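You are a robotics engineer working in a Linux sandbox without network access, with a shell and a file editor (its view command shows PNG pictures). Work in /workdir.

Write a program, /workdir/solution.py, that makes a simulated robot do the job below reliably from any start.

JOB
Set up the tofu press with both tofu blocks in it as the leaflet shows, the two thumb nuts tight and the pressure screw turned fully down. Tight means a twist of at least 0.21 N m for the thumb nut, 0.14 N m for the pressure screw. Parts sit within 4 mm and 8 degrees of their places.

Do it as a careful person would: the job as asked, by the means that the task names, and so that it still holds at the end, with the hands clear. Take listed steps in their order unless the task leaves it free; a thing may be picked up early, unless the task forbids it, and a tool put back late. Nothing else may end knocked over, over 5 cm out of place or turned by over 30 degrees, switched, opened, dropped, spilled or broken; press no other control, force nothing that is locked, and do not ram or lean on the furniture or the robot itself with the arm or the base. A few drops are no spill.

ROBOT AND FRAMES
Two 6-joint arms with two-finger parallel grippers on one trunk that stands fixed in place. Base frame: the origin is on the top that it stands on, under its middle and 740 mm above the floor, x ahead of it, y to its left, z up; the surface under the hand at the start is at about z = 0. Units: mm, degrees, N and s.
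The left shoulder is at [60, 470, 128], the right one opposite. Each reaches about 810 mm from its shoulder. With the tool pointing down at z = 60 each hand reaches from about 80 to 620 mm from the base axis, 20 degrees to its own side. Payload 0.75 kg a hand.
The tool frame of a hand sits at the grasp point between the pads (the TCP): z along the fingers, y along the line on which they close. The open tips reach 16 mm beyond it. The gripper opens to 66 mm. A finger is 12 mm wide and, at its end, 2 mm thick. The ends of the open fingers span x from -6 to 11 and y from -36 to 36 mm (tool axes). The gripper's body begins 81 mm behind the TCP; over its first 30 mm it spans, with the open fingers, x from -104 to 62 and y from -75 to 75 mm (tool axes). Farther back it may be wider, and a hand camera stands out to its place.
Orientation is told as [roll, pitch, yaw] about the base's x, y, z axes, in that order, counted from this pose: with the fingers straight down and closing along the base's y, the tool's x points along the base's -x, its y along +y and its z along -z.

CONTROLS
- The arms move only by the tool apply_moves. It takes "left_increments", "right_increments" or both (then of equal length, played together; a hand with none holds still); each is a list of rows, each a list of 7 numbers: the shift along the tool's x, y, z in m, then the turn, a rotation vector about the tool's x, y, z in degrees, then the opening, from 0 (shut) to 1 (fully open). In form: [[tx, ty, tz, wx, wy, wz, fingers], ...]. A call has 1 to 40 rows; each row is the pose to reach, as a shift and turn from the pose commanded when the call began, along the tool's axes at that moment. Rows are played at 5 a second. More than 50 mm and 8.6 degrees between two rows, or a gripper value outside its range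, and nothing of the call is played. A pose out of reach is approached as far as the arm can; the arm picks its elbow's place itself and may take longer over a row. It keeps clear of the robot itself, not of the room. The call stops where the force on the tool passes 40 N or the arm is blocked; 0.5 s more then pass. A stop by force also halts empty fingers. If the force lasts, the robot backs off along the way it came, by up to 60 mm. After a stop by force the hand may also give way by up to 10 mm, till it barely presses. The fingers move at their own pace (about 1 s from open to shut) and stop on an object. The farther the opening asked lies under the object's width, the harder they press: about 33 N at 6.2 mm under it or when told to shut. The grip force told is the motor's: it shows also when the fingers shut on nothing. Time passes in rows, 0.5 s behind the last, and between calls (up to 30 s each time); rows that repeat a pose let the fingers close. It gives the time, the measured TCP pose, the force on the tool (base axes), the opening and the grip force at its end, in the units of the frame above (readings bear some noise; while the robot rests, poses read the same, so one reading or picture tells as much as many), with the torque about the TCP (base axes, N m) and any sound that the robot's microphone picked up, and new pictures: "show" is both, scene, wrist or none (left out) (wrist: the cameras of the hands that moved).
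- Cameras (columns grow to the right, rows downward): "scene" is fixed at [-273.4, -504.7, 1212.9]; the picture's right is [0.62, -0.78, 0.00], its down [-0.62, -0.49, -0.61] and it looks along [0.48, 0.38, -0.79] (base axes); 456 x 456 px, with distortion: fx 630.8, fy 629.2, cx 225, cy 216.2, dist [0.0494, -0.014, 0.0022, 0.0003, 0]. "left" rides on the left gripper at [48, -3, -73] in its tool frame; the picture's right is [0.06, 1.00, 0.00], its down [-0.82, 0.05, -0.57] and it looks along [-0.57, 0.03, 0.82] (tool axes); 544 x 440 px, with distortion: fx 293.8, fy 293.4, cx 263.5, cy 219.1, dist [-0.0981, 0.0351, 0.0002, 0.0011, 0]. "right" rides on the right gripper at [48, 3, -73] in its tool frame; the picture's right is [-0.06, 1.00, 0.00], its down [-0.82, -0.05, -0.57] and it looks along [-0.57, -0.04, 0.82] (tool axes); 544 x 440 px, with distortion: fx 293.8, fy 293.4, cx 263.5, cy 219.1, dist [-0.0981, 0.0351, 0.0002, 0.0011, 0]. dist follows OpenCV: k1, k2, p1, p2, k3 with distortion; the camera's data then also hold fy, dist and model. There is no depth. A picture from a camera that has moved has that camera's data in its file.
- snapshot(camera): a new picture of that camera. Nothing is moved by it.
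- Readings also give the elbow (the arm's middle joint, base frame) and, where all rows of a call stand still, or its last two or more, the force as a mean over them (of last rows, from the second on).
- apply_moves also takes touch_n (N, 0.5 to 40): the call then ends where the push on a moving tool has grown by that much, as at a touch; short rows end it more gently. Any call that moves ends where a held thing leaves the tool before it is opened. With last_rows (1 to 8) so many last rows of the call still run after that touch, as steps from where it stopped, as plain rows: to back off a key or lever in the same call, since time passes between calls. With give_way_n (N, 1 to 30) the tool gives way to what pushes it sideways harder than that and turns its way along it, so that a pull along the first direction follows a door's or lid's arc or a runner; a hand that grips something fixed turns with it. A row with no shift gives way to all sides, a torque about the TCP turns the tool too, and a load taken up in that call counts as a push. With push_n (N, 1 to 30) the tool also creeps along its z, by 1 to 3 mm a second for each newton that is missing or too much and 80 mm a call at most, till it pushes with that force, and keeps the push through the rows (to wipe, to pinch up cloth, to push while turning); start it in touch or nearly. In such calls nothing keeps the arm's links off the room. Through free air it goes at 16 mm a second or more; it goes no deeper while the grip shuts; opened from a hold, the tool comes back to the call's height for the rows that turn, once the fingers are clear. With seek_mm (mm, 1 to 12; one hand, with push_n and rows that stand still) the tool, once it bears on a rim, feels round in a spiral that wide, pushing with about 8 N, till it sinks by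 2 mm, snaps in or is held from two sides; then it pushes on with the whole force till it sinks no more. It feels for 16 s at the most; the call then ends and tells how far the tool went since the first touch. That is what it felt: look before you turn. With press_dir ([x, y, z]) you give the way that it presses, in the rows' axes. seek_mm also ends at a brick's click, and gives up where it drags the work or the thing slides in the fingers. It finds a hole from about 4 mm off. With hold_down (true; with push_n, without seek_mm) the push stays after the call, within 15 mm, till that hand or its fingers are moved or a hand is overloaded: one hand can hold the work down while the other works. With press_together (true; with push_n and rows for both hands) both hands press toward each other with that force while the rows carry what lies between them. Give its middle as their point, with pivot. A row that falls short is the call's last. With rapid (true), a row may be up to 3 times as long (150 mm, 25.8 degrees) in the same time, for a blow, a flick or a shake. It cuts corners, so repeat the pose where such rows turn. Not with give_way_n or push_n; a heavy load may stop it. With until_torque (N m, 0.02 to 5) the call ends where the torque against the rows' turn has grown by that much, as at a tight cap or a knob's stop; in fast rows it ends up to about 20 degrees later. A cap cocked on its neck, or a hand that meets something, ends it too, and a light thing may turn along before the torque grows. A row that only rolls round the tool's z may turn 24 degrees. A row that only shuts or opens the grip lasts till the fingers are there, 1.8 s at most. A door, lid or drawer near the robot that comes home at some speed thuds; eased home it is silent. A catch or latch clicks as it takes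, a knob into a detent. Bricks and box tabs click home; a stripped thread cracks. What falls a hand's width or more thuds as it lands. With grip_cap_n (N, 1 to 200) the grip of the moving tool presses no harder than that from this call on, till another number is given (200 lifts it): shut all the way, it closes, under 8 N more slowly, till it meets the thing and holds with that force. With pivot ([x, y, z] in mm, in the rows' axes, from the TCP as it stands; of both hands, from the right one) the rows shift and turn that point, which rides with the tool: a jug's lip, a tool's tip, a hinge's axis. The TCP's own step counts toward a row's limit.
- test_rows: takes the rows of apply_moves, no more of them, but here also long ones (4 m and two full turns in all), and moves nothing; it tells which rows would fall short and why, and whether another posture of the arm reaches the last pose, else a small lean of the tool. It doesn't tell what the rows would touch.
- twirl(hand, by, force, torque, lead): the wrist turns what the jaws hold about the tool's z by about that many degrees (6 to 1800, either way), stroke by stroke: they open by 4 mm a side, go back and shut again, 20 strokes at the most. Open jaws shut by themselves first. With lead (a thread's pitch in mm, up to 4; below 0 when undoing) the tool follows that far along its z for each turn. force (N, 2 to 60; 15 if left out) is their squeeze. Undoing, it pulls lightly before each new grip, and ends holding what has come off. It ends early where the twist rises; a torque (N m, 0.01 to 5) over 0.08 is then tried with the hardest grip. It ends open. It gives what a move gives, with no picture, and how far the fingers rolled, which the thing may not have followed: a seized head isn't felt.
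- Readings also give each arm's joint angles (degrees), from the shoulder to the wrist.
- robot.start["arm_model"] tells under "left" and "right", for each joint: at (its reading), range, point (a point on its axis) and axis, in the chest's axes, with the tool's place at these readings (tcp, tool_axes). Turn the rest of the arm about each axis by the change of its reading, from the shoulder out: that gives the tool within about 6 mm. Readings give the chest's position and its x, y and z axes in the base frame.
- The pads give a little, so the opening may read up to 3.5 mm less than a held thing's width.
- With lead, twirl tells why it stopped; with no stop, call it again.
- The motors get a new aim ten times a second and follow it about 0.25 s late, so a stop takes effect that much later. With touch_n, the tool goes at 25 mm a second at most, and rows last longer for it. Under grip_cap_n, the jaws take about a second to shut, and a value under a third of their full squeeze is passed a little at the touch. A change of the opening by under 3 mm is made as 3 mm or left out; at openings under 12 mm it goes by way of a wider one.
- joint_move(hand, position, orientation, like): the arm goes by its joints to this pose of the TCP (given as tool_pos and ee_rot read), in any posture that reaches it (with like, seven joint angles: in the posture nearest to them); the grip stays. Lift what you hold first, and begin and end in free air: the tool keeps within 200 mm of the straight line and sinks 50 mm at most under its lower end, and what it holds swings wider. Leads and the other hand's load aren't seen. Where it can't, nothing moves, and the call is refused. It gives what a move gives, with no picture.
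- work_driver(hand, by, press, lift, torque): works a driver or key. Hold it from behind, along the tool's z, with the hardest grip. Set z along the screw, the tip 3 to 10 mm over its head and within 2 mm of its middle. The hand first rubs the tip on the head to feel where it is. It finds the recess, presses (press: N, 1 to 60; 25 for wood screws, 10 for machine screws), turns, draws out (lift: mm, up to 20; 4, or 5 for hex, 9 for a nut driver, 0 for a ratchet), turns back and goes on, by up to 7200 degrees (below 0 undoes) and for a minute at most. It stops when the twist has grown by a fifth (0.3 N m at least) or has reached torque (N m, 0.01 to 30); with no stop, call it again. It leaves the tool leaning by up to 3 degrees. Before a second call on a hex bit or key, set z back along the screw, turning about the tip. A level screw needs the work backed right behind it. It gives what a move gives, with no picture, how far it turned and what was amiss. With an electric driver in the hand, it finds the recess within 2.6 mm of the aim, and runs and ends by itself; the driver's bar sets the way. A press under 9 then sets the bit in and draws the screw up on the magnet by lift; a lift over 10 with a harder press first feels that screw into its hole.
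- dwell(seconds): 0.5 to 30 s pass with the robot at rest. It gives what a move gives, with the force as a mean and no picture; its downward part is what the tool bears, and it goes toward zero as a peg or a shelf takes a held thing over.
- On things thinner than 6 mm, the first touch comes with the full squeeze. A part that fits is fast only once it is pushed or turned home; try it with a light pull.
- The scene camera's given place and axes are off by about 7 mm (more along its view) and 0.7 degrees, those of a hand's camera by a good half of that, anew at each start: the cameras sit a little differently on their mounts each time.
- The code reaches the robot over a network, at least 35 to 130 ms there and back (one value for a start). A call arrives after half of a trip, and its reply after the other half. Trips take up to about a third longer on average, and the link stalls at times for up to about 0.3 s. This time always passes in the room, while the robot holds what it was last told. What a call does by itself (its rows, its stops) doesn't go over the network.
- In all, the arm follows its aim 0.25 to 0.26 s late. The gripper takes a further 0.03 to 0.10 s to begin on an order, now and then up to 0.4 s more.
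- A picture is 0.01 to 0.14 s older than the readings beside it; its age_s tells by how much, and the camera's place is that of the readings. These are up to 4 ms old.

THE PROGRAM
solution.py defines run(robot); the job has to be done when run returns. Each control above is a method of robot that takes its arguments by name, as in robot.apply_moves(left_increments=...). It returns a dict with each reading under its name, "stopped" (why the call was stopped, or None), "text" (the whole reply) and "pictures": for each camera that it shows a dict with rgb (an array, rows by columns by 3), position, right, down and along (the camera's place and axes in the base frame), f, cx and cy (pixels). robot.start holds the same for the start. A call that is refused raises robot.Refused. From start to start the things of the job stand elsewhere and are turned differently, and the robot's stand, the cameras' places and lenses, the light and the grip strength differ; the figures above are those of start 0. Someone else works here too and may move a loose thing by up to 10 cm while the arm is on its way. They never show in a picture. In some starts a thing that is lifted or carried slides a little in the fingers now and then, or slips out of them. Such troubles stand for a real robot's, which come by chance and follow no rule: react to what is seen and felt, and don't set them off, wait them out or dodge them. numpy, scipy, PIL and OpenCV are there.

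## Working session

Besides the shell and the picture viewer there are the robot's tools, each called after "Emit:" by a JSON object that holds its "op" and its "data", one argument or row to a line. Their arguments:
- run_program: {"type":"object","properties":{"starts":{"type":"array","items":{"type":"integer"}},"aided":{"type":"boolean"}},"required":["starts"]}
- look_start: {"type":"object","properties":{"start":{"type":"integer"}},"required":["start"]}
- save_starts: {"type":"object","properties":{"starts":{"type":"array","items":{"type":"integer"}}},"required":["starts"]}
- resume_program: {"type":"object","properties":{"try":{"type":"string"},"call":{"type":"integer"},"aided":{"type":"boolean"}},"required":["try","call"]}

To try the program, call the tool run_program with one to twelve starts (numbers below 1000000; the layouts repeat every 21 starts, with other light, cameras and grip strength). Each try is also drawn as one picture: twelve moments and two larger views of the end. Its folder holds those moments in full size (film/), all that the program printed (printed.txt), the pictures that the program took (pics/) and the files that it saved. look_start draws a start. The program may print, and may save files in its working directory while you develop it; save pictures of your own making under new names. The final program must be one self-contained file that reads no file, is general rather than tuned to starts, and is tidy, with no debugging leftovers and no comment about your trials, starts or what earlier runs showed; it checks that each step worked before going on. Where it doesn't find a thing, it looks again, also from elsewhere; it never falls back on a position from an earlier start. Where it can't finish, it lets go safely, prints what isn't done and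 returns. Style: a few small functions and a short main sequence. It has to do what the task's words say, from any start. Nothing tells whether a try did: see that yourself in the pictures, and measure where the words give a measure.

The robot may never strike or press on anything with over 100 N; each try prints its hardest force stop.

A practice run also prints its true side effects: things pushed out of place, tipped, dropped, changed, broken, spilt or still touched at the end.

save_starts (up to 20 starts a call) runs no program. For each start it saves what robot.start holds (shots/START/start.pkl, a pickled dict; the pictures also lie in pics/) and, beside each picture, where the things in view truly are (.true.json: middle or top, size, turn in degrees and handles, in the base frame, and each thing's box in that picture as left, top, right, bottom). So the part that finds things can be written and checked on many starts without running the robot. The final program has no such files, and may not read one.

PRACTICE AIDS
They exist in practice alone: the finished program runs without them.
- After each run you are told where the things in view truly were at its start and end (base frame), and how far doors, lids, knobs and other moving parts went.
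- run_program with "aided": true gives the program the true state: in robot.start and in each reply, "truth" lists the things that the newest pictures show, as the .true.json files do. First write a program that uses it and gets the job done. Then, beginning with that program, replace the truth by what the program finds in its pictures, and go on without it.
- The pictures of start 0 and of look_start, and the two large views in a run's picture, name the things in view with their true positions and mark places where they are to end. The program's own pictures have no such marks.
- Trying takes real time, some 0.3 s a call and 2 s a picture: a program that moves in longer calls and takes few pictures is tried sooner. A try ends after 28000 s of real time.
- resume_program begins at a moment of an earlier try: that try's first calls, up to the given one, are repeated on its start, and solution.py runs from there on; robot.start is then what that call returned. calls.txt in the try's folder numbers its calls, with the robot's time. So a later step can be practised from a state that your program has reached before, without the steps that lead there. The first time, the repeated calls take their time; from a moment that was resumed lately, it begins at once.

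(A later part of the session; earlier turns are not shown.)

Emit:
{"op": "run_program", "data": {
  "starts": [106,107,108,110,112,113,114,115,118,119,116,117],
  "aided": true
}}

```text
start 106: the program ran to its end; ended at 689 s after 344 calls; force stops 0; side effects: none; picture: runs/048_start106/film.png
truly, at the start (base frame, mm): tofu press base middle [340.0, 75.0, 71.0], turned -12.0 degrees; drip pan middle [264.0, 399.0, 14.0], turned -94.0 degrees; tofu mold middle [366.0, 416.0, 35.0], turned -94.0 degrees; tofu block middle [355.0, 303.0, 24.0], turned 139.0 degrees; tofu block middle [458.0, 341.0, 24.0], turned -94.0 degrees; pressing plate middle [250.0, -147.0, 19.0], turned -78.0 degrees; cross bar middle [326.0, -201.0, 12.0], turned -89.0 degrees; nylon washer middle [423.0, -129.0, 15.0], turned -89.0 degrees; nylon washer middle [424.0, -189.0, 15.0], turned -89.0 degrees; thumb nut middle [377.0, -181.0, 12.0], turned 116.0 degrees; thumb nut middle [275.0, -237.0, 12.0], turned 100.0 degrees; pressure screw middle [386.0, -313.0, 24.0], turned -99.0 degrees; beige prep tray middle [359.0, -200.0, 15.0], turned -89.0 degrees; blue prep tray middle [358.0, 383.0, 6.0], turned -94.0 degrees; tofu press leaflet middle [643.0, 184.0, 133.0], turned -88.0 degrees
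truly, at the end (base frame, mm): tofu press base middle [237.0, -15.0, 71.0], turned -1.0 degrees; drip pan middle [254.0, -8.0, 40.0], turned 174.0 degrees; tofu mold middle [366.0, 416.0, 35.0], turned -94.0 degrees; tofu block middle [355.0, 303.0, 24.0], turned 139.0 degrees; tofu block middle [458.0, 341.0, 24.0], turned -94.0 degrees; pressing plate middle [250.0, -148.0, 19.0], turned -78.0 degrees; cross bar middle [326.0, -202.0, 12.0], turned -89.0 degrees; nylon washer middle [422.0, -130.0, 15.0], turned -89.0 degrees; nylon washer middle [424.0, -190.0, 15.0], turned -89.0 degrees; thumb nut middle [376.0, -182.0, 12.0], turned 116.0 degrees; thumb nut middle [274.0, -238.0, 12.0], turned 100.0 degrees; pressure screw middle [384.0, -314.0, 24.0], turned 172.0 degrees; blue prep tray middle [358.0, 383.0, 6.0], turned -94.0 degrees; napkin middle [322.0, 614.0, 17.0], its own corners [[263.0, 677.0, 1.0], [244.0, 537.0, 1.0], [401.0, 548.0, 1.0], [384.0, 694.0, 1.0]], 25% lying open; beige prep tray middle [359.0, -201.0, 15.0], turned -89.0 degrees
last step 1 drip pan calls 344

start 107: the program ran to its end; ended at 1192 s after 818 calls; force stops 0; side effects: none; picture: runs/048_start107/film.png
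truly, at the start (base frame, mm): tofu press base middle [315.0, -2.0, 71.0], turned -175.0 degrees; drip pan middle [248.0, 300.0, 14.0], turned -82.0 degrees; tofu mold middle [360.0, 274.0, 35.0], turned 103.0 degrees; tofu block middle [419.0, 397.0, 24.0], turned 7.0 degrees; tofu block middle [450.0, 283.0, 24.0], turned -82.0 degrees; pressing plate middle [258.0, -239.0, 19.0], turned -93.0 degrees; cross bar middle [328.0, -242.0, 12.0], turned -93.0 degrees; nylon washer middle [429.0, -177.0, 15.0], turned -93.0 degrees; nylon washer middle [426.0, -237.0, 15.0], turned -93.0 degrees; thumb nut middle [417.0, -348.0, 12.0], turned -172.0 degrees; thumb nut middle [479.0, -240.0, 12.0], turned -93.0 degrees; pressure screw middle [472.0, -305.0, 24.0], turned -136.0 degrees; beige prep tray middle [361.0, -244.0, 15.0], turned -93.0 degrees; blue prep tray middle [343.0, 303.0, 6.0], turned -82.0 degrees; tofu press leaflet middle [649.0, 92.0, 133.0], turned -90.0 degrees
truly, at the end (base frame, mm): tofu press base middle [249.0, -24.0, 71.0], turned 173.0 degrees; drip pan middle [248.0, -24.0, 32.0], turned -7.0 degrees; tofu mold middle [249.0, -25.0, 57.0], turned 174.0 degrees; tofu block middle [275.0, -27.0, 54.0], turned -7.0 degrees; tofu block middle [223.0, -21.0, 54.0], turned -6.0 degrees; pressing plate middle [249.0, -24.0, 89.0], turned -6.0 degrees; cross bar middle [248.0, -24.0, 120.0], turned 173.0 degrees; nylon washer middle [339.0, -35.0, 130.0], turned -30.0 degrees; nylon washer middle [158.0, -14.0, 130.0], turned -46.0 degrees; thumb nut middle [340.0, -35.0, 140.0], turned -13.0 degrees; thumb nut middle [157.0, -14.0, 140.0], turned -124.0 degrees; pressure screw middle [248.0, -24.0, 133.0], turned 150.0 degrees; napkin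 middle [322.0, 564.0, 17.0], its own corners [[263.0, 627.0, 1.0], [244.0, 487.0, 1.0], [401.0, 498.0, 1.0], [384.0, 644.0, 1.0]], 25% lying open; blue prep tray middle [343.0, 303.0, 6.0], turned -82.0 degrees; beige prep tray middle [361.0, -244.0, 15.0], turned -93.0 degrees
last step 11 pressure screw calls 818

start 108: the program ran to its end; ended at 1233 s after 897 calls; force stops 0; side effects: none; picture: runs/048_start108/film.png
truly, at the start (base frame, mm): tofu press base middle [328.0, 19.0, 71.0], turned 115.0 degrees; drip pan middle [268.0, 310.0, 14.0], turned 89.0 degrees; tofu mold middle [374.0, 310.0, 35.0], turned -90.0 degrees; tofu block middle [469.0, 355.0, 24.0], turned -90.0 degrees; tofu block middle [438.0, 216.0, 24.0], turned -90.0 degrees; pressing plate middle [258.0, -286.0, 19.0], turned -93.0 degrees; cross bar middle [327.0, -290.0, 12.0], turned -93.0 degrees; nylon washer middle [429.0, -225.0, 15.0], turned -93.0 degrees; nylon washer middle [426.0, -285.0, 15.0], turned -93.0 degrees; thumb nut middle [497.0, -213.0, 12.0], turned 131.0 degrees; thumb nut middle [483.0, -382.0, 12.0], turned -6.0 degrees; pressure screw middle [517.0, -275.0, 20.0], turned -176.0 degrees; beige prep tray middle [360.0, -291.0, 15.0], turned -93.0 degrees; blue prep tray middle [366.0, 300.0, 6.0], turned -90.0 degrees; tofu press leaflet middle [648.0, -23.0, 133.0], turned -90.0 degrees; napkin middle [322.0, 514.0, 17.0], its own corners [[263.0, 577.0, 1.0], [244.0, 437.0, 1.0], [401.0, 448.0, 1.0], [384.0, 594.0, 1.0]], 25% lying open
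truly, at the end (base frame, mm): tofu press base middle [239.0, -24.0, 71.0], turned 172.0 degrees; drip pan middle [240.0, -25.0, 32.0], turned 171.0 degrees; tofu mold middle [239.0, -24.0, 57.0], turned -8.0 degrees; tofu block middle [213.0, -20.0, 54.0], turned -9.0 degrees; tofu block middle [265.0, -27.0, 54.0], turned 172.0 degrees; pressing plate middle [239.0, -24.0, 89.0], turned -8.0 degrees; cross bar middle [238.0, -24.0, 120.0], turned 171.0 degrees; thumb nut middle [330.0, -37.0, 140.0], turned 127.0 degrees; thumb nut middle [148.0, -11.0, 140.0], turned 45.0 degrees; pressure screw middle [238.0, -24.0, 133.0], turned -57.0 degrees; napkin middle [322.0, 514.0, 17.0], its own corners [[263.0, 577.0, 1.0], [244.0, 437.0, 1.0], [401.0, 448.0, 1.0], [384.0, 594.0, 1.0]], 25% lying open; blue prep tray middle [366.0, 300.0, 6.0], turned -90.0 degrees; beige prep tray middle [361.0, -291.0, 15.0], turned -93.0 degrees; bamboo peg middle [247.0, 775.0, 52.0], turned -90.0 degrees; bamboo peg middle [203.0, 775.0, 52.0], turned -90.0 degrees; bamboo peg middle [159.0, 775.0, 52.0], turned -90.0 degrees
last step 11 pressure screw calls 897

start 110: the program ran to its end; ended at 1230 s after 844 calls; force stops 0; side effects: none; picture: runs/048_start110/film.png
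truly, at the start (base frame, mm): tofu press base middle [340.0, 13.0, 71.0], turned 3.0 degrees; drip pan middle [271.0, 360.0, 14.0], turned -90.0 degrees; tofu mold middle [374.0, 360.0, 35.0], turned -90.0 degrees; tofu block middle [476.0, 360.0, 24.0], turned 60.0 degrees; tofu block middle [478.0, 277.0, 24.0], turned -178.0 degrees; pressing plate middle [257.0, -237.0, 19.0], turned -94.0 degrees; cross bar middle [326.0, -242.0, 12.0], turned -94.0 degrees; nylon washer middle [429.0, -180.0, 15.0], turned -94.0 degrees; nylon washer middle [425.0, -239.0, 15.0], turned -94.0 degrees; thumb nut middle [485.0, -326.0, 12.0], turned 56.0 degrees; thumb nut middle [478.0, -243.0, 12.0], turned -94.0 degrees; pressure screw middle [264.0, -133.0, 24.0], turned 29.0 degrees; beige prep tray middle [359.0, -245.0, 15.0], turned -94.0 degrees; tofu press leaflet middle [649.0, 54.0, 133.0], turned -89.0 degrees; blue prep tray middle [366.0, 350.0, 6.0], turned -90.0 degrees
truly, at the end (base frame, mm): tofu press base middle [241.0, -26.0, 71.0], turned -7.0 degrees; drip pan middle [241.0, -26.0, 32.0], turned -7.0 degrees; tofu mold middle [242.0, -27.0, 57.0], turned -7.0 degrees; tofu block middle [267.0, -29.0, 54.0], turned -8.0 degrees; tofu block middle [215.0, -23.0, 54.0], turned -7.0 degrees; pressing plate middle [241.0, -27.0, 89.0], turned -7.0 degrees; cross bar middle [241.0, -25.0, 120.0], turned 173.0 degrees; thumb nut middle [150.0, -14.0, 140.0], turned 144.0 degrees; thumb nut middle [332.0, -38.0, 140.0], turned -124.0 degrees; pressure screw middle [241.0, -25.0, 133.0], turned -148.0 degrees; blue prep tray middle [366.0, 350.0, 6.0], turned -90.0 degrees; napkin middle [322.0, 564.0, 17.0], its own corners [[263.0, 627.0, 1.0], [244.0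, 487.0, 1.0], [401.0, 498.0, 1.0], [384.0, 644.0, 1.0]], 25% lying open; beige prep tray middle [359.0, -245.0, 15.0], turned -94.0 degrees
last step 11 pressure screw calls 844

start 112: the program ran to its end; ended at 1212 s after 876 calls; force stops 0; side effects: none; picture: runs/048_start112/film.png
truly, at the start (base frame, mm): tofu press base middle [382.0, 43.0, 71.0], turned -174.0 degrees; drip pan middle [247.0, 294.0, 14.0], turned -94.0 degrees; tofu mold middle [349.0, 287.0, 35.0], turned -94.0 degrees; tofu block middle [432.0, 325.0, 24.0], turned -103.0 degrees; tofu block middle [441.0, 237.0, 24.0], turned -94.0 degrees; pressing plate middle [256.0, -310.0, 19.0], turned -91.0 degrees; cross bar middle [326.0, -311.0, 12.0], turned -91.0 degrees; nylon washer middle [425.0, -243.0, 15.0], turned -91.0 degrees; nylon washer middle [424.0, -303.0, 15.0], turned -91.0 degrees; thumb nut middle [494.0, -380.0, 12.0], turned 142.0 degrees; thumb nut middle [280.0, -209.0, 12.0], turned -1.0 degrees; pressure screw middle [379.0, -248.0, 24.0], turned -3.0 degrees; blue prep tray middle [341.0, 278.0, 6.0], turned -94.0 degrees; beige prep tray middle [359.0, -312.0, 15.0], turned -91.0 degrees; tofu press leaflet middle [633.0, 134.0, 133.0], turned -93.0 degrees
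truly, at the end (base frame, mm): tofu press base middle [251.0, -32.0, 71.0], turned 171.0 degrees; drip pan middle [251.0, -33.0, 32.0], turned -9.0 degrees; tofu mold middle [251.0, -33.0, 57.0], turned -8.0 degrees; tofu block middle [277.0, -36.0, 54.0], turned 172.0 degrees; tofu block middle [225.0, -28.0, 54.0], turned -8.0 degrees; pressing plate middle [251.0, -33.0, 89.0], turned -8.0 degrees; cross bar middle [251.0, -32.0, 120.0], turned 171.0 degrees; thumb nut middle [160.0, -18.0, 140.0], turned -158.0 degrees; thumb nut middle [342.0, -47.0, 140.0], turned 46.0 degrees; pressure screw middle [251.0, -32.0, 133.0], turned -150.0 degrees; napkin middle [322.0, 514.0, 17.0], its own corners [[263.0, 577.0, 1.0], [244.0, 437.0, 1.0], [401.0, 448.0, 1.0], [384.0, 594.0, 1.0]], 25% lying open; beige prep tray middle [359.0, -312.0, 15.0], turned -91.0 degrees; blue prep tray middle [341.0, 278.0, 6.0], turned -94.0 degrees
last step 11 pressure screw calls 876

start 113: the program ran to its end; ended at 1255 s after 864 calls; force stops 0; side effects: none; picture: runs/048_start113/film.png
truly, at the start (base frame, mm): tofu press base middle [341.0, 8.0, 71.0], turned -36.0 degrees; drip pan middle [246.0, 295.0, 14.0], turned -87.0 degrees; tofu mold middle [349.0, 300.0, 35.0], turned -87.0 degrees; tofu block middle [441.0, 349.0, 24.0], turned -87.0 degrees; tofu block middle [446.0, 259.0, 24.0], turned -87.0 degrees; pressing plate middle [264.0, -259.0, 19.0], turned -120.0 degrees; cross bar middle [357.0, -308.0, 12.0], turned 85.0 degrees; nylon washer middle [424.0, -237.0, 15.0], turned -96.0 degrees; nylon washer middle [417.0, -296.0, 15.0], turned -96.0 degrees; thumb nut middle [476.0, -242.0, 12.0], turned -96.0 degrees;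 thumb nut middle [463.0, -398.0, 12.0], turned 111.0 degrees; pressure screw middle [262.0, -381.0, 24.0], turned -106.0 degrees; beige prep tray middle [351.0, -299.0, 15.0], turned -96.0 degrees; blue prep tray middle [341.0, 289.0, 6.0], turned -87.0 degrees; tofu press leaflet middle [644.0, -20.0, 133.0], turned -90.0 degrees
truly, at the end (base frame, mm): tofu press base middle [239.0, -25.0, 71.0], turned -7.0 degrees; drip pan middle [238.0, -26.0, 32.0], turned -7.0 degrees; tofu mold middle [239.0, -25.0, 57.0], turned -7.0 degrees; tofu block middle [213.0, -20.0, 54.0], turned -7.0 degrees; tofu block middle [265.0, -28.0, 54.0], turned 173.0 degrees; pressing plate middle [240.0, -24.0, 89.0], turned -7.0 degrees; cross bar middle [240.0, -25.0, 120.0], turned -7.0 degrees; thumb nut middle [330.0, -37.0, 140.0], turned -125.0 degrees; thumb nut middle [148.0, -14.0, 140.0], turned -169.0 degrees; pressure screw middle [240.0, -25.0, 133.0], turned -85.0 degrees; napkin middle [322.0, 514.0, 17.0], its own corners [[263.0, 577.0, 1.0], [244.0, 437.0, 1.0], [401.0, 448.0, 1.0], [384.0, 594.0, 1.0]], 25% lying open; blue prep tray middle [341.0, 289.0, 6.0], turned -87.0 degrees; beige prep tray middle [351.0, -299.0, 15.0], turned -96.0 degrees; chopstick cup middle [336.0, 798.0, 50.0], turned -90.0 degrees
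last step 11 pressure screw calls 864

start 114: the program ran to its end; ended at 1256 s after 876 calls; force stops 0; side effects: none; picture: runs/048_start114/film.png
truly, at the start (base frame, mm): tofu press base middle [309.0, -8.0, 71.0], turned -119.0 degrees; drip pan middle [245.0, 270.0, 14.0], turned -89.0 degrees; tofu mold middle [348.0, 271.0, 35.0], turned -89.0 degrees; tofu block middle [442.0, 336.0, 24.0], turned 55.0 degrees; tofu block middle [401.0, 173.0, 24.0], turned -88.0 degrees; pressing plate middle [261.0, -335.0, 19.0], turned -88.0 degrees; cross bar middle [331.0, -332.0, 12.0], turned -88.0 degrees; nylon washer middle [426.0, -259.0, 15.0], turned -88.0 degrees; nylon washer middle [428.0, -319.0, 15.0], turned -88.0 degrees; thumb nut middle [479.0, -257.0, 12.0], turned -88.0 degrees; thumb nut middle [488.0, -366.0, 12.0], turned 164.0 degrees; pressure screw middle [268.0, -249.0, 18.0], turned -70.0 degrees; beige prep tray middle [364.0, -331.0, 15.0], turned -88.0 degrees; blue prep tray middle [340.0, 261.0, 6.0], turned -89.0 degrees; tofu press leaflet middle [642.0, -1.0, 133.0], turned -91.0 degrees
truly, at the end (base frame, mm): tofu press base middle [238.0, -25.0, 71.0], turned 173.0 degrees; drip pan middle [238.0, -26.0, 32.0], turned -7.0 degrees; tofu mold middle [239.0, -26.0, 57.0], turned -7.0 degrees; tofu block middle [264.0, -29.0, 54.0], turned -7.0 degrees; tofu block middle [214.0, -23.0, 54.0], turned -7.0 degrees; pressing plate middle [239.0, -26.0, 89.0], turned -7.0 degrees; cross bar middle [239.0, -25.0, 120.0], turned 173.0 degrees; thumb nut middle [330.0, -36.0, 140.0], turned -118.0 degrees; thumb nut middle [147.0, -14.0, 140.0], turned -132.0 degrees; pressure screw middle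 [239.0, -25.0, 133.0], turned 176.0 degrees; napkin middle [322.0, 514.0, 17.0], its own corners [[263.0, 577.0, 1.0], [244.0, 437.0, 1.0], [401.0, 448.0, 1.0], [384.0, 594.0, 1.0]], 25% lying open; beige prep tray middle [364.0, -331.0, 15.0], turned -88.0 degrees; blue prep tray middle [340.0, 261.0, 6.0], turned -89.0 degrees; bamboo peg middle [247.0, 775.0, 52.0], turned -90.0 degrees; bamboo peg middle [203.0, 775.0, 52.0], turned -90.0 degrees; chopstick cup middle [336.0, 798.0, 50.0], turned -90.0 degrees
last step 11 pressure screw calls 876

start 115: the program ran to its end; ended at 1309 s after 912 calls; force stops 0; side effects: none; picture: runs/048_start115/film.png
truly, at the start (base frame, mm): tofu press base middle [323.0, 48.0, 71.0], turned 174.0 degrees; drip pan middle [253.0, 296.0, 14.0], turned -91.0 degrees; tofu mold middle [356.0, 295.0, 35.0], turned -91.0 degrees; tofu block middle [451.0, 339.0, 24.0], turned -91.0 degrees; tofu block middle [437.0, 259.0, 24.0], turned -6.0 degrees; pressing plate middle [256.0, -295.0, 19.0], turned -93.0 degrees; cross bar middle [326.0, -298.0, 12.0], turned -93.0 degrees; nylon washer middle [427.0, -233.0, 15.0], turned -93.0 degrees; nylon washer middle [424.0, -293.0, 15.0], turned -93.0 degrees; thumb nut middle [475.0, -289.0, 12.0], turned -9.0 degrees; thumb nut middle [378.0, -309.0, 12.0], turned 117.0 degrees; pressure screw middle [424.0, -422.0, 30.0], turned 109.0 degrees; blue prep tray middle [348.0, 285.0, 6.0], turned -91.0 degrees; beige prep tray middle [359.0, -300.0, 15.0], turned -93.0 degrees; tofu press leaflet middle [640.0, 23.0, 133.0], turned -88.0 degrees
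truly, at the end (base frame, mm): tofu press base middle [252.0, -21.0, 71.0], turned 175.0 degrees; drip pan middle [251.0, -21.0, 32.0], turned -5.0 degrees; tofu mold middle [252.0, -21.0, 57.0], turned -5.0 degrees; tofu block middle [227.0, -19.0, 54.0], turned -5.0 degrees; tofu block middle [277.0, -23.0, 54.0], turned 175.0 degrees; pressing plate middle [252.0, -20.0, 89.0], turned -5.0 degrees; cross bar middle [252.0, -21.0, 120.0], turned 176.0 degrees; thumb nut middle [160.0, -13.0, 140.0], turned -37.0 degrees; thumb nut middle [344.0, -29.0, 140.0], turned -175.0 degrees; pressure screw middle [252.0, -21.0, 133.0], turned 167.0 degrees; napkin middle [322.0, 514.0, 17.0], its own corners [[263.0, 577.0, 1.0], [244.0, 437.0, 1.0], [401.0, 448.0, 1.0], [384.0, 594.0, 1.0]], 25% lying open; blue prep tray middle [348.0, 285.0, 6.0], turned -91.0 degrees; beige prep tray middle [359.0, -300.0, 15.0], turned -93.0 degrees; bamboo peg middle [247.0, 775.0, 52.0], turned -90.0 degrees; bamboo peg middle [203.0, 775.0, 52.0], turned -90.0 degrees; bamboo peg middle [159.0, 775.0, 52.0], turned -90.0 degrees
last step 11 pressure screw calls 912

start 118: the program ran to its end; ended at 1327 s after 954 calls; force stops 0; side effects: none; picture: runs/048_start118/film.png
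truly, at the start (base frame, mm): tofu press base middle [251.0, -7.0, 71.0], turned 46.0 degrees; drip pan middle [200.0, 284.0, 14.0], turned -91.0 degrees; tofu mold middle [303.0, 283.0, 35.0], turned -91.0 degrees; tofu block middle [398.0, 326.0, 24.0], turned -91.0 degrees; tofu block middle [408.0, 247.0, 24.0], turned 50.0 degrees; pressing plate middle [213.0, -300.0, 19.0], turned -90.0 degrees; cross bar middle [283.0, -300.0, 12.0], turned -90.0 degrees; nylon washer middle [381.0, -230.0, 15.0], turned -90.0 degrees; nylon washer middle [381.0, -290.0, 15.0], turned -90.0 degrees; thumb nut middle [430.0, -211.0, 12.0], turned 94.0 degrees; pressure screw middle [113.0, -168.0, 20.0], turned 159.0 degrees; beige prep tray middle [316.0, -300.0, 15.0], turned -90.0 degrees; tofu press leaflet middle [586.0, 0.0, 133.0], turned -90.0 degrees; blue prep tray middle [295.0, 273.0, 6.0], turned -91.0 degrees
truly, at the end (base frame, mm): tofu press base middle [231.0, -19.0, 71.0], turned -5.0 degrees; drip pan middle [230.0, -20.0, 32.0], turned -6.0 degrees; tofu mold middle [232.0, -19.0, 57.0], turned -6.0 degrees; tofu block middle [205.0, -16.0, 54.0], turned -6.0 degrees; tofu block middle [258.0, -22.0, 54.0], turned -6.0 degrees; pressing plate middle [232.0, -20.0, 89.0], turned -6.0 degrees; cross bar middle [231.0, -19.0, 120.0], turned 174.0 degrees; thumb nut middle [323.0, -28.0, 140.0], turned 92.0 degrees; thumb nut middle [140.0, -11.0, 140.0], turned 138.0 degrees; pressure screw middle [231.0, -19.0, 133.0], turned -164.0 degrees; napkin middle [272.0, 514.0, 17.0], its own corners [[213.0, 577.0, 1.0], [194.0, 437.0, 1.0], [351.0, 448.0, 1.0], [334.0, 594.0, 1.0]], 25% lying open; beige prep tray middle [316.0, -300.0, 15.0], turned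 -90.0 degrees; blue prep tray middle [295.0, 273.0, 6.0], turned -91.0 degrees; chopstick cup middle [286.0, 798.0, 50.0], turned -90.0 degrees
last step 11 pressure screw calls 954

start 119: the program ran to its end; ended at 1179 s after 834 calls; force stops 0; side effects: none; picture: runs/048_start119/film.png
truly, at the start (base frame, mm): tofu press base middle [311.0, 70.0, 71.0], turned 7.0 degrees; drip pan middle [263.0, 312.0, 14.0], turned -92.0 degrees; tofu mold middle [366.0, 308.0, 35.0], turned -92.0 degrees; tofu block middle [462.0, 350.0, 24.0], turned -92.0 degrees; tofu block middle [466.0, 226.0, 24.0], turned 82.0 degrees; pressing plate middle [255.0, -336.0, 19.0], turned -104.0 degrees; cross bar middle [325.0, -300.0, 12.0], turned -87.0 degrees; nylon washer middle [419.0, -225.0, 15.0], turned -87.0 degrees; nylon washer middle [422.0, -285.0, 15.0], turned -87.0 degrees; thumb nut middle [375.0, -302.0, 12.0], turned 105.0 degrees; thumb nut middle [475.0, -282.0, 12.0], turned -87.0 degrees; pressure screw middle [271.0, -232.0, 18.0], turned -49.0 degrees; beige prep tray middle [357.0, -298.0, 15.0], turned -87.0 degrees; blue prep tray middle [357.0, 299.0, 6.0], turned -92.0 degrees; tofu press leaflet middle [640.0, -7.0, 133.0], turned -91.0 degrees
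truly, at the end (base frame, mm): tofu press base middle [236.0, -29.0, 71.0], turned -4.0 degrees; drip pan middle [236.0, -29.0, 32.0], turned -4.0 degrees; tofu mold middle [237.0, -29.0, 57.0], turned -4.0 degrees; tofu block middle [211.0, -27.0, 54.0], turned -4.0 degrees; tofu block middle [264.0, -33.0, 54.0], turned -4.0 degrees; pressing plate middle [236.0, -29.0, 89.0], turned -4.0 degrees; cross bar middle [237.0, -28.0, 120.0], turned 176.0 degrees; thumb nut middle [328.0, -35.0, 140.0], turned 162.0 degrees; thumb nut middle [144.0, -22.0, 140.0], turned 18.0 degrees; pressure screw middle [237.0, -28.0, 133.0], turned -25.0 degrees; napkin middle [322.0, 514.0, 17.0], its own corners [[263.0, 577.0, 1.0], [244.0, 437.0, 1.0], [401.0, 448.0, 1.0], [384.0, 594.0, 1.0]], 25% lying open; blue prep tray middle [357.0, 299.0, 6.0], turned -92.0 degrees; beige prep tray middle [357.0, -298.0, 15.0], turned -87.0 degrees; bamboo peg middle [247.0, 775.0, 52.0], turned -90.0 degrees; bamboo peg middle [203.0, 775.0, 52.0], turned -90.0 degrees; bamboo peg middle [159.0, 775.0, 52.0], turned -90.0 degrees
last step 11 pressure screw calls 834

start 116: the program ran to its end; ended at 1389 s after 872 calls; force stops 0; side effects: none; picture: runs/048_start116/film.png
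truly, at the start (base frame, mm): tofu press base middle [341.0, -15.0, 71.0], turned -40.0 degrees; drip pan middle [261.0, 309.0, 14.0], turned -94.0 degrees; tofu mold middle [364.0, 302.0, 35.0], turned -94.0 degrees; tofu block middle [481.0, 349.0, 24.0], turned 179.0 degrees; tofu block middle [455.0, 250.0, 24.0], turned -94.0 degrees; pressing plate middle [263.0, -300.0, 19.0], turned -90.0 degrees; cross bar middle [343.0, -293.0, 12.0], turned -88.0 degrees; nylon washer middle [431.0, -230.0, 15.0], turned -90.0 degrees; nylon washer middle [431.0, -290.0, 15.0], turned -90.0 degrees; thumb nut middle [230.0, -392.0, 12.0], turned -138.0 degrees; thumb nut middle [494.0, -400.0, 12.0], turned -51.0 degrees; pressure screw middle [404.0, -358.0, 33.0], turned -124.0 degrees; beige prep tray middle [366.0, -300.0, 15.0], turned -90.0 degrees; blue prep tray middle [355.0, 292.0, 6.0], turned -94.0 degrees; tofu press leaflet middle [643.0, -32.0, 133.0], turned -89.0 degrees
truly, at the end (base frame, mm): tofu press base middle [227.0, -27.0, 71.0], turned -7.0 degrees; drip pan middle [227.0, -28.0, 32.0], turned -7.0 degrees; tofu mold middle [227.0, -27.0, 57.0], turned -7.0 degrees; tofu block middle [252.0, -29.0, 54.0], turned 173.0 degrees; tofu block middle [201.0, -24.0, 54.0], turned -7.0 degrees; pressing plate middle [227.0, -27.0, 89.0], turned -7.0 degrees; cross bar middle [228.0, -27.0, 120.0], turned 173.0 degrees; thumb nut middle [135.0, -16.0, 140.0], turned -85.0 degrees; thumb nut middle [318.0, -38.0, 140.0], turned 18.0 degrees; pressure screw middle [228.0, -27.0, 133.0], turned 23.0 degrees; napkin middle [322.0, 514.0, 17.0], its own corners [[263.0, 577.0, 1.0], [244.0, 437.0, 1.0], [401.0, 448.0, 1.0], [384.0, 594.0, 1.0]],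 25% lying open; blue prep tray middle [355.0, 292.0, 6.0], turned -94.0 degrees; beige prep tray middle [366.0, -300.0, 15.0], turned -90.0 degrees
last step 11 pressure screw calls 872

start 117: the program ran to its end; ended at 1185 s after 824 calls; force stops 0; side effects: none; picture: runs/048_start117/film.png
truly, at the start (base frame, mm): tofu press base middle [315.0, 93.0, 71.0], turned -58.0 degrees; drip pan middle [261.0, 399.0, 14.0], turned -89.0 degrees; tofu mold middle [364.0, 401.0, 35.0], turned -89.0 degrees; tofu block middle [471.0, 412.0, 24.0], turned -53.0 degrees; tofu block middle [395.0, 306.0, 24.0], turned -87.0 degrees; pressing plate middle [259.0, -215.0, 19.0], turned -89.0 degrees; cross bar middle [329.0, -214.0, 12.0], turned -89.0 degrees; nylon washer middle [426.0, -143.0, 15.0], turned -89.0 degrees; nylon washer middle [426.0, -203.0, 15.0], turned -89.0 degrees; thumb nut middle [482.0, -166.0, 12.0], turned -27.0 degrees; thumb nut middle [484.0, -241.0, 12.0], turned -36.0 degrees; pressure screw middle [483.0, -95.0, 24.0], turned 172.0 degrees; blue prep tray middle [356.0, 391.0, 6.0], turned -89.0 degrees; tofu press leaflet middle [641.0, 139.0, 133.0], turned -90.0 degrees; beige prep tray middle [362.0, -214.0, 15.0], turned -89.0 degrees
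truly, at the end (base frame, mm): tofu press base middle [229.0, -18.0, 71.0], turned -5.0 degrees; drip pan middle [230.0, -19.0, 32.0], turned 175.0 degrees; tofu mold middle [229.0, -19.0, 57.0], turned -5.0 degrees; tofu block middle [255.0, -22.0, 54.0], turned 176.0 degrees; tofu block middle [204.0, -17.0, 54.0], turned -5.0 degrees; pressing plate middle [229.0, -19.0, 89.0], turned -5.0 degrees; cross bar middle [230.0, -18.0, 120.0], turned 175.0 degrees; nylon washer middle [138.0, -10.0, 130.0], turned -27.0 degrees; thumb nut middle [321.0, -26.0, 140.0], turned -61.0 degrees; thumb nut middle [137.0, -10.0, 140.0], turned 3.0 degrees; pressure screw middle [230.0, -18.0, 133.0], turned -74.0 degrees; blue prep tray middle [356.0, 391.0, 6.0], turned -89.0 degrees; napkin middle [322.0, 614.0, 17.0], its own corners [[263.0, 677.0, 1.0], [244.0, 537.0, 1.0], [401.0, 548.0, 1.0], [384.0, 694.0, 1.0]], 25% lying open; beige prep tray middle [362.0, -214.0, 15.0], turned -89.0 degrees
last step 11 pressure screw calls 824
```

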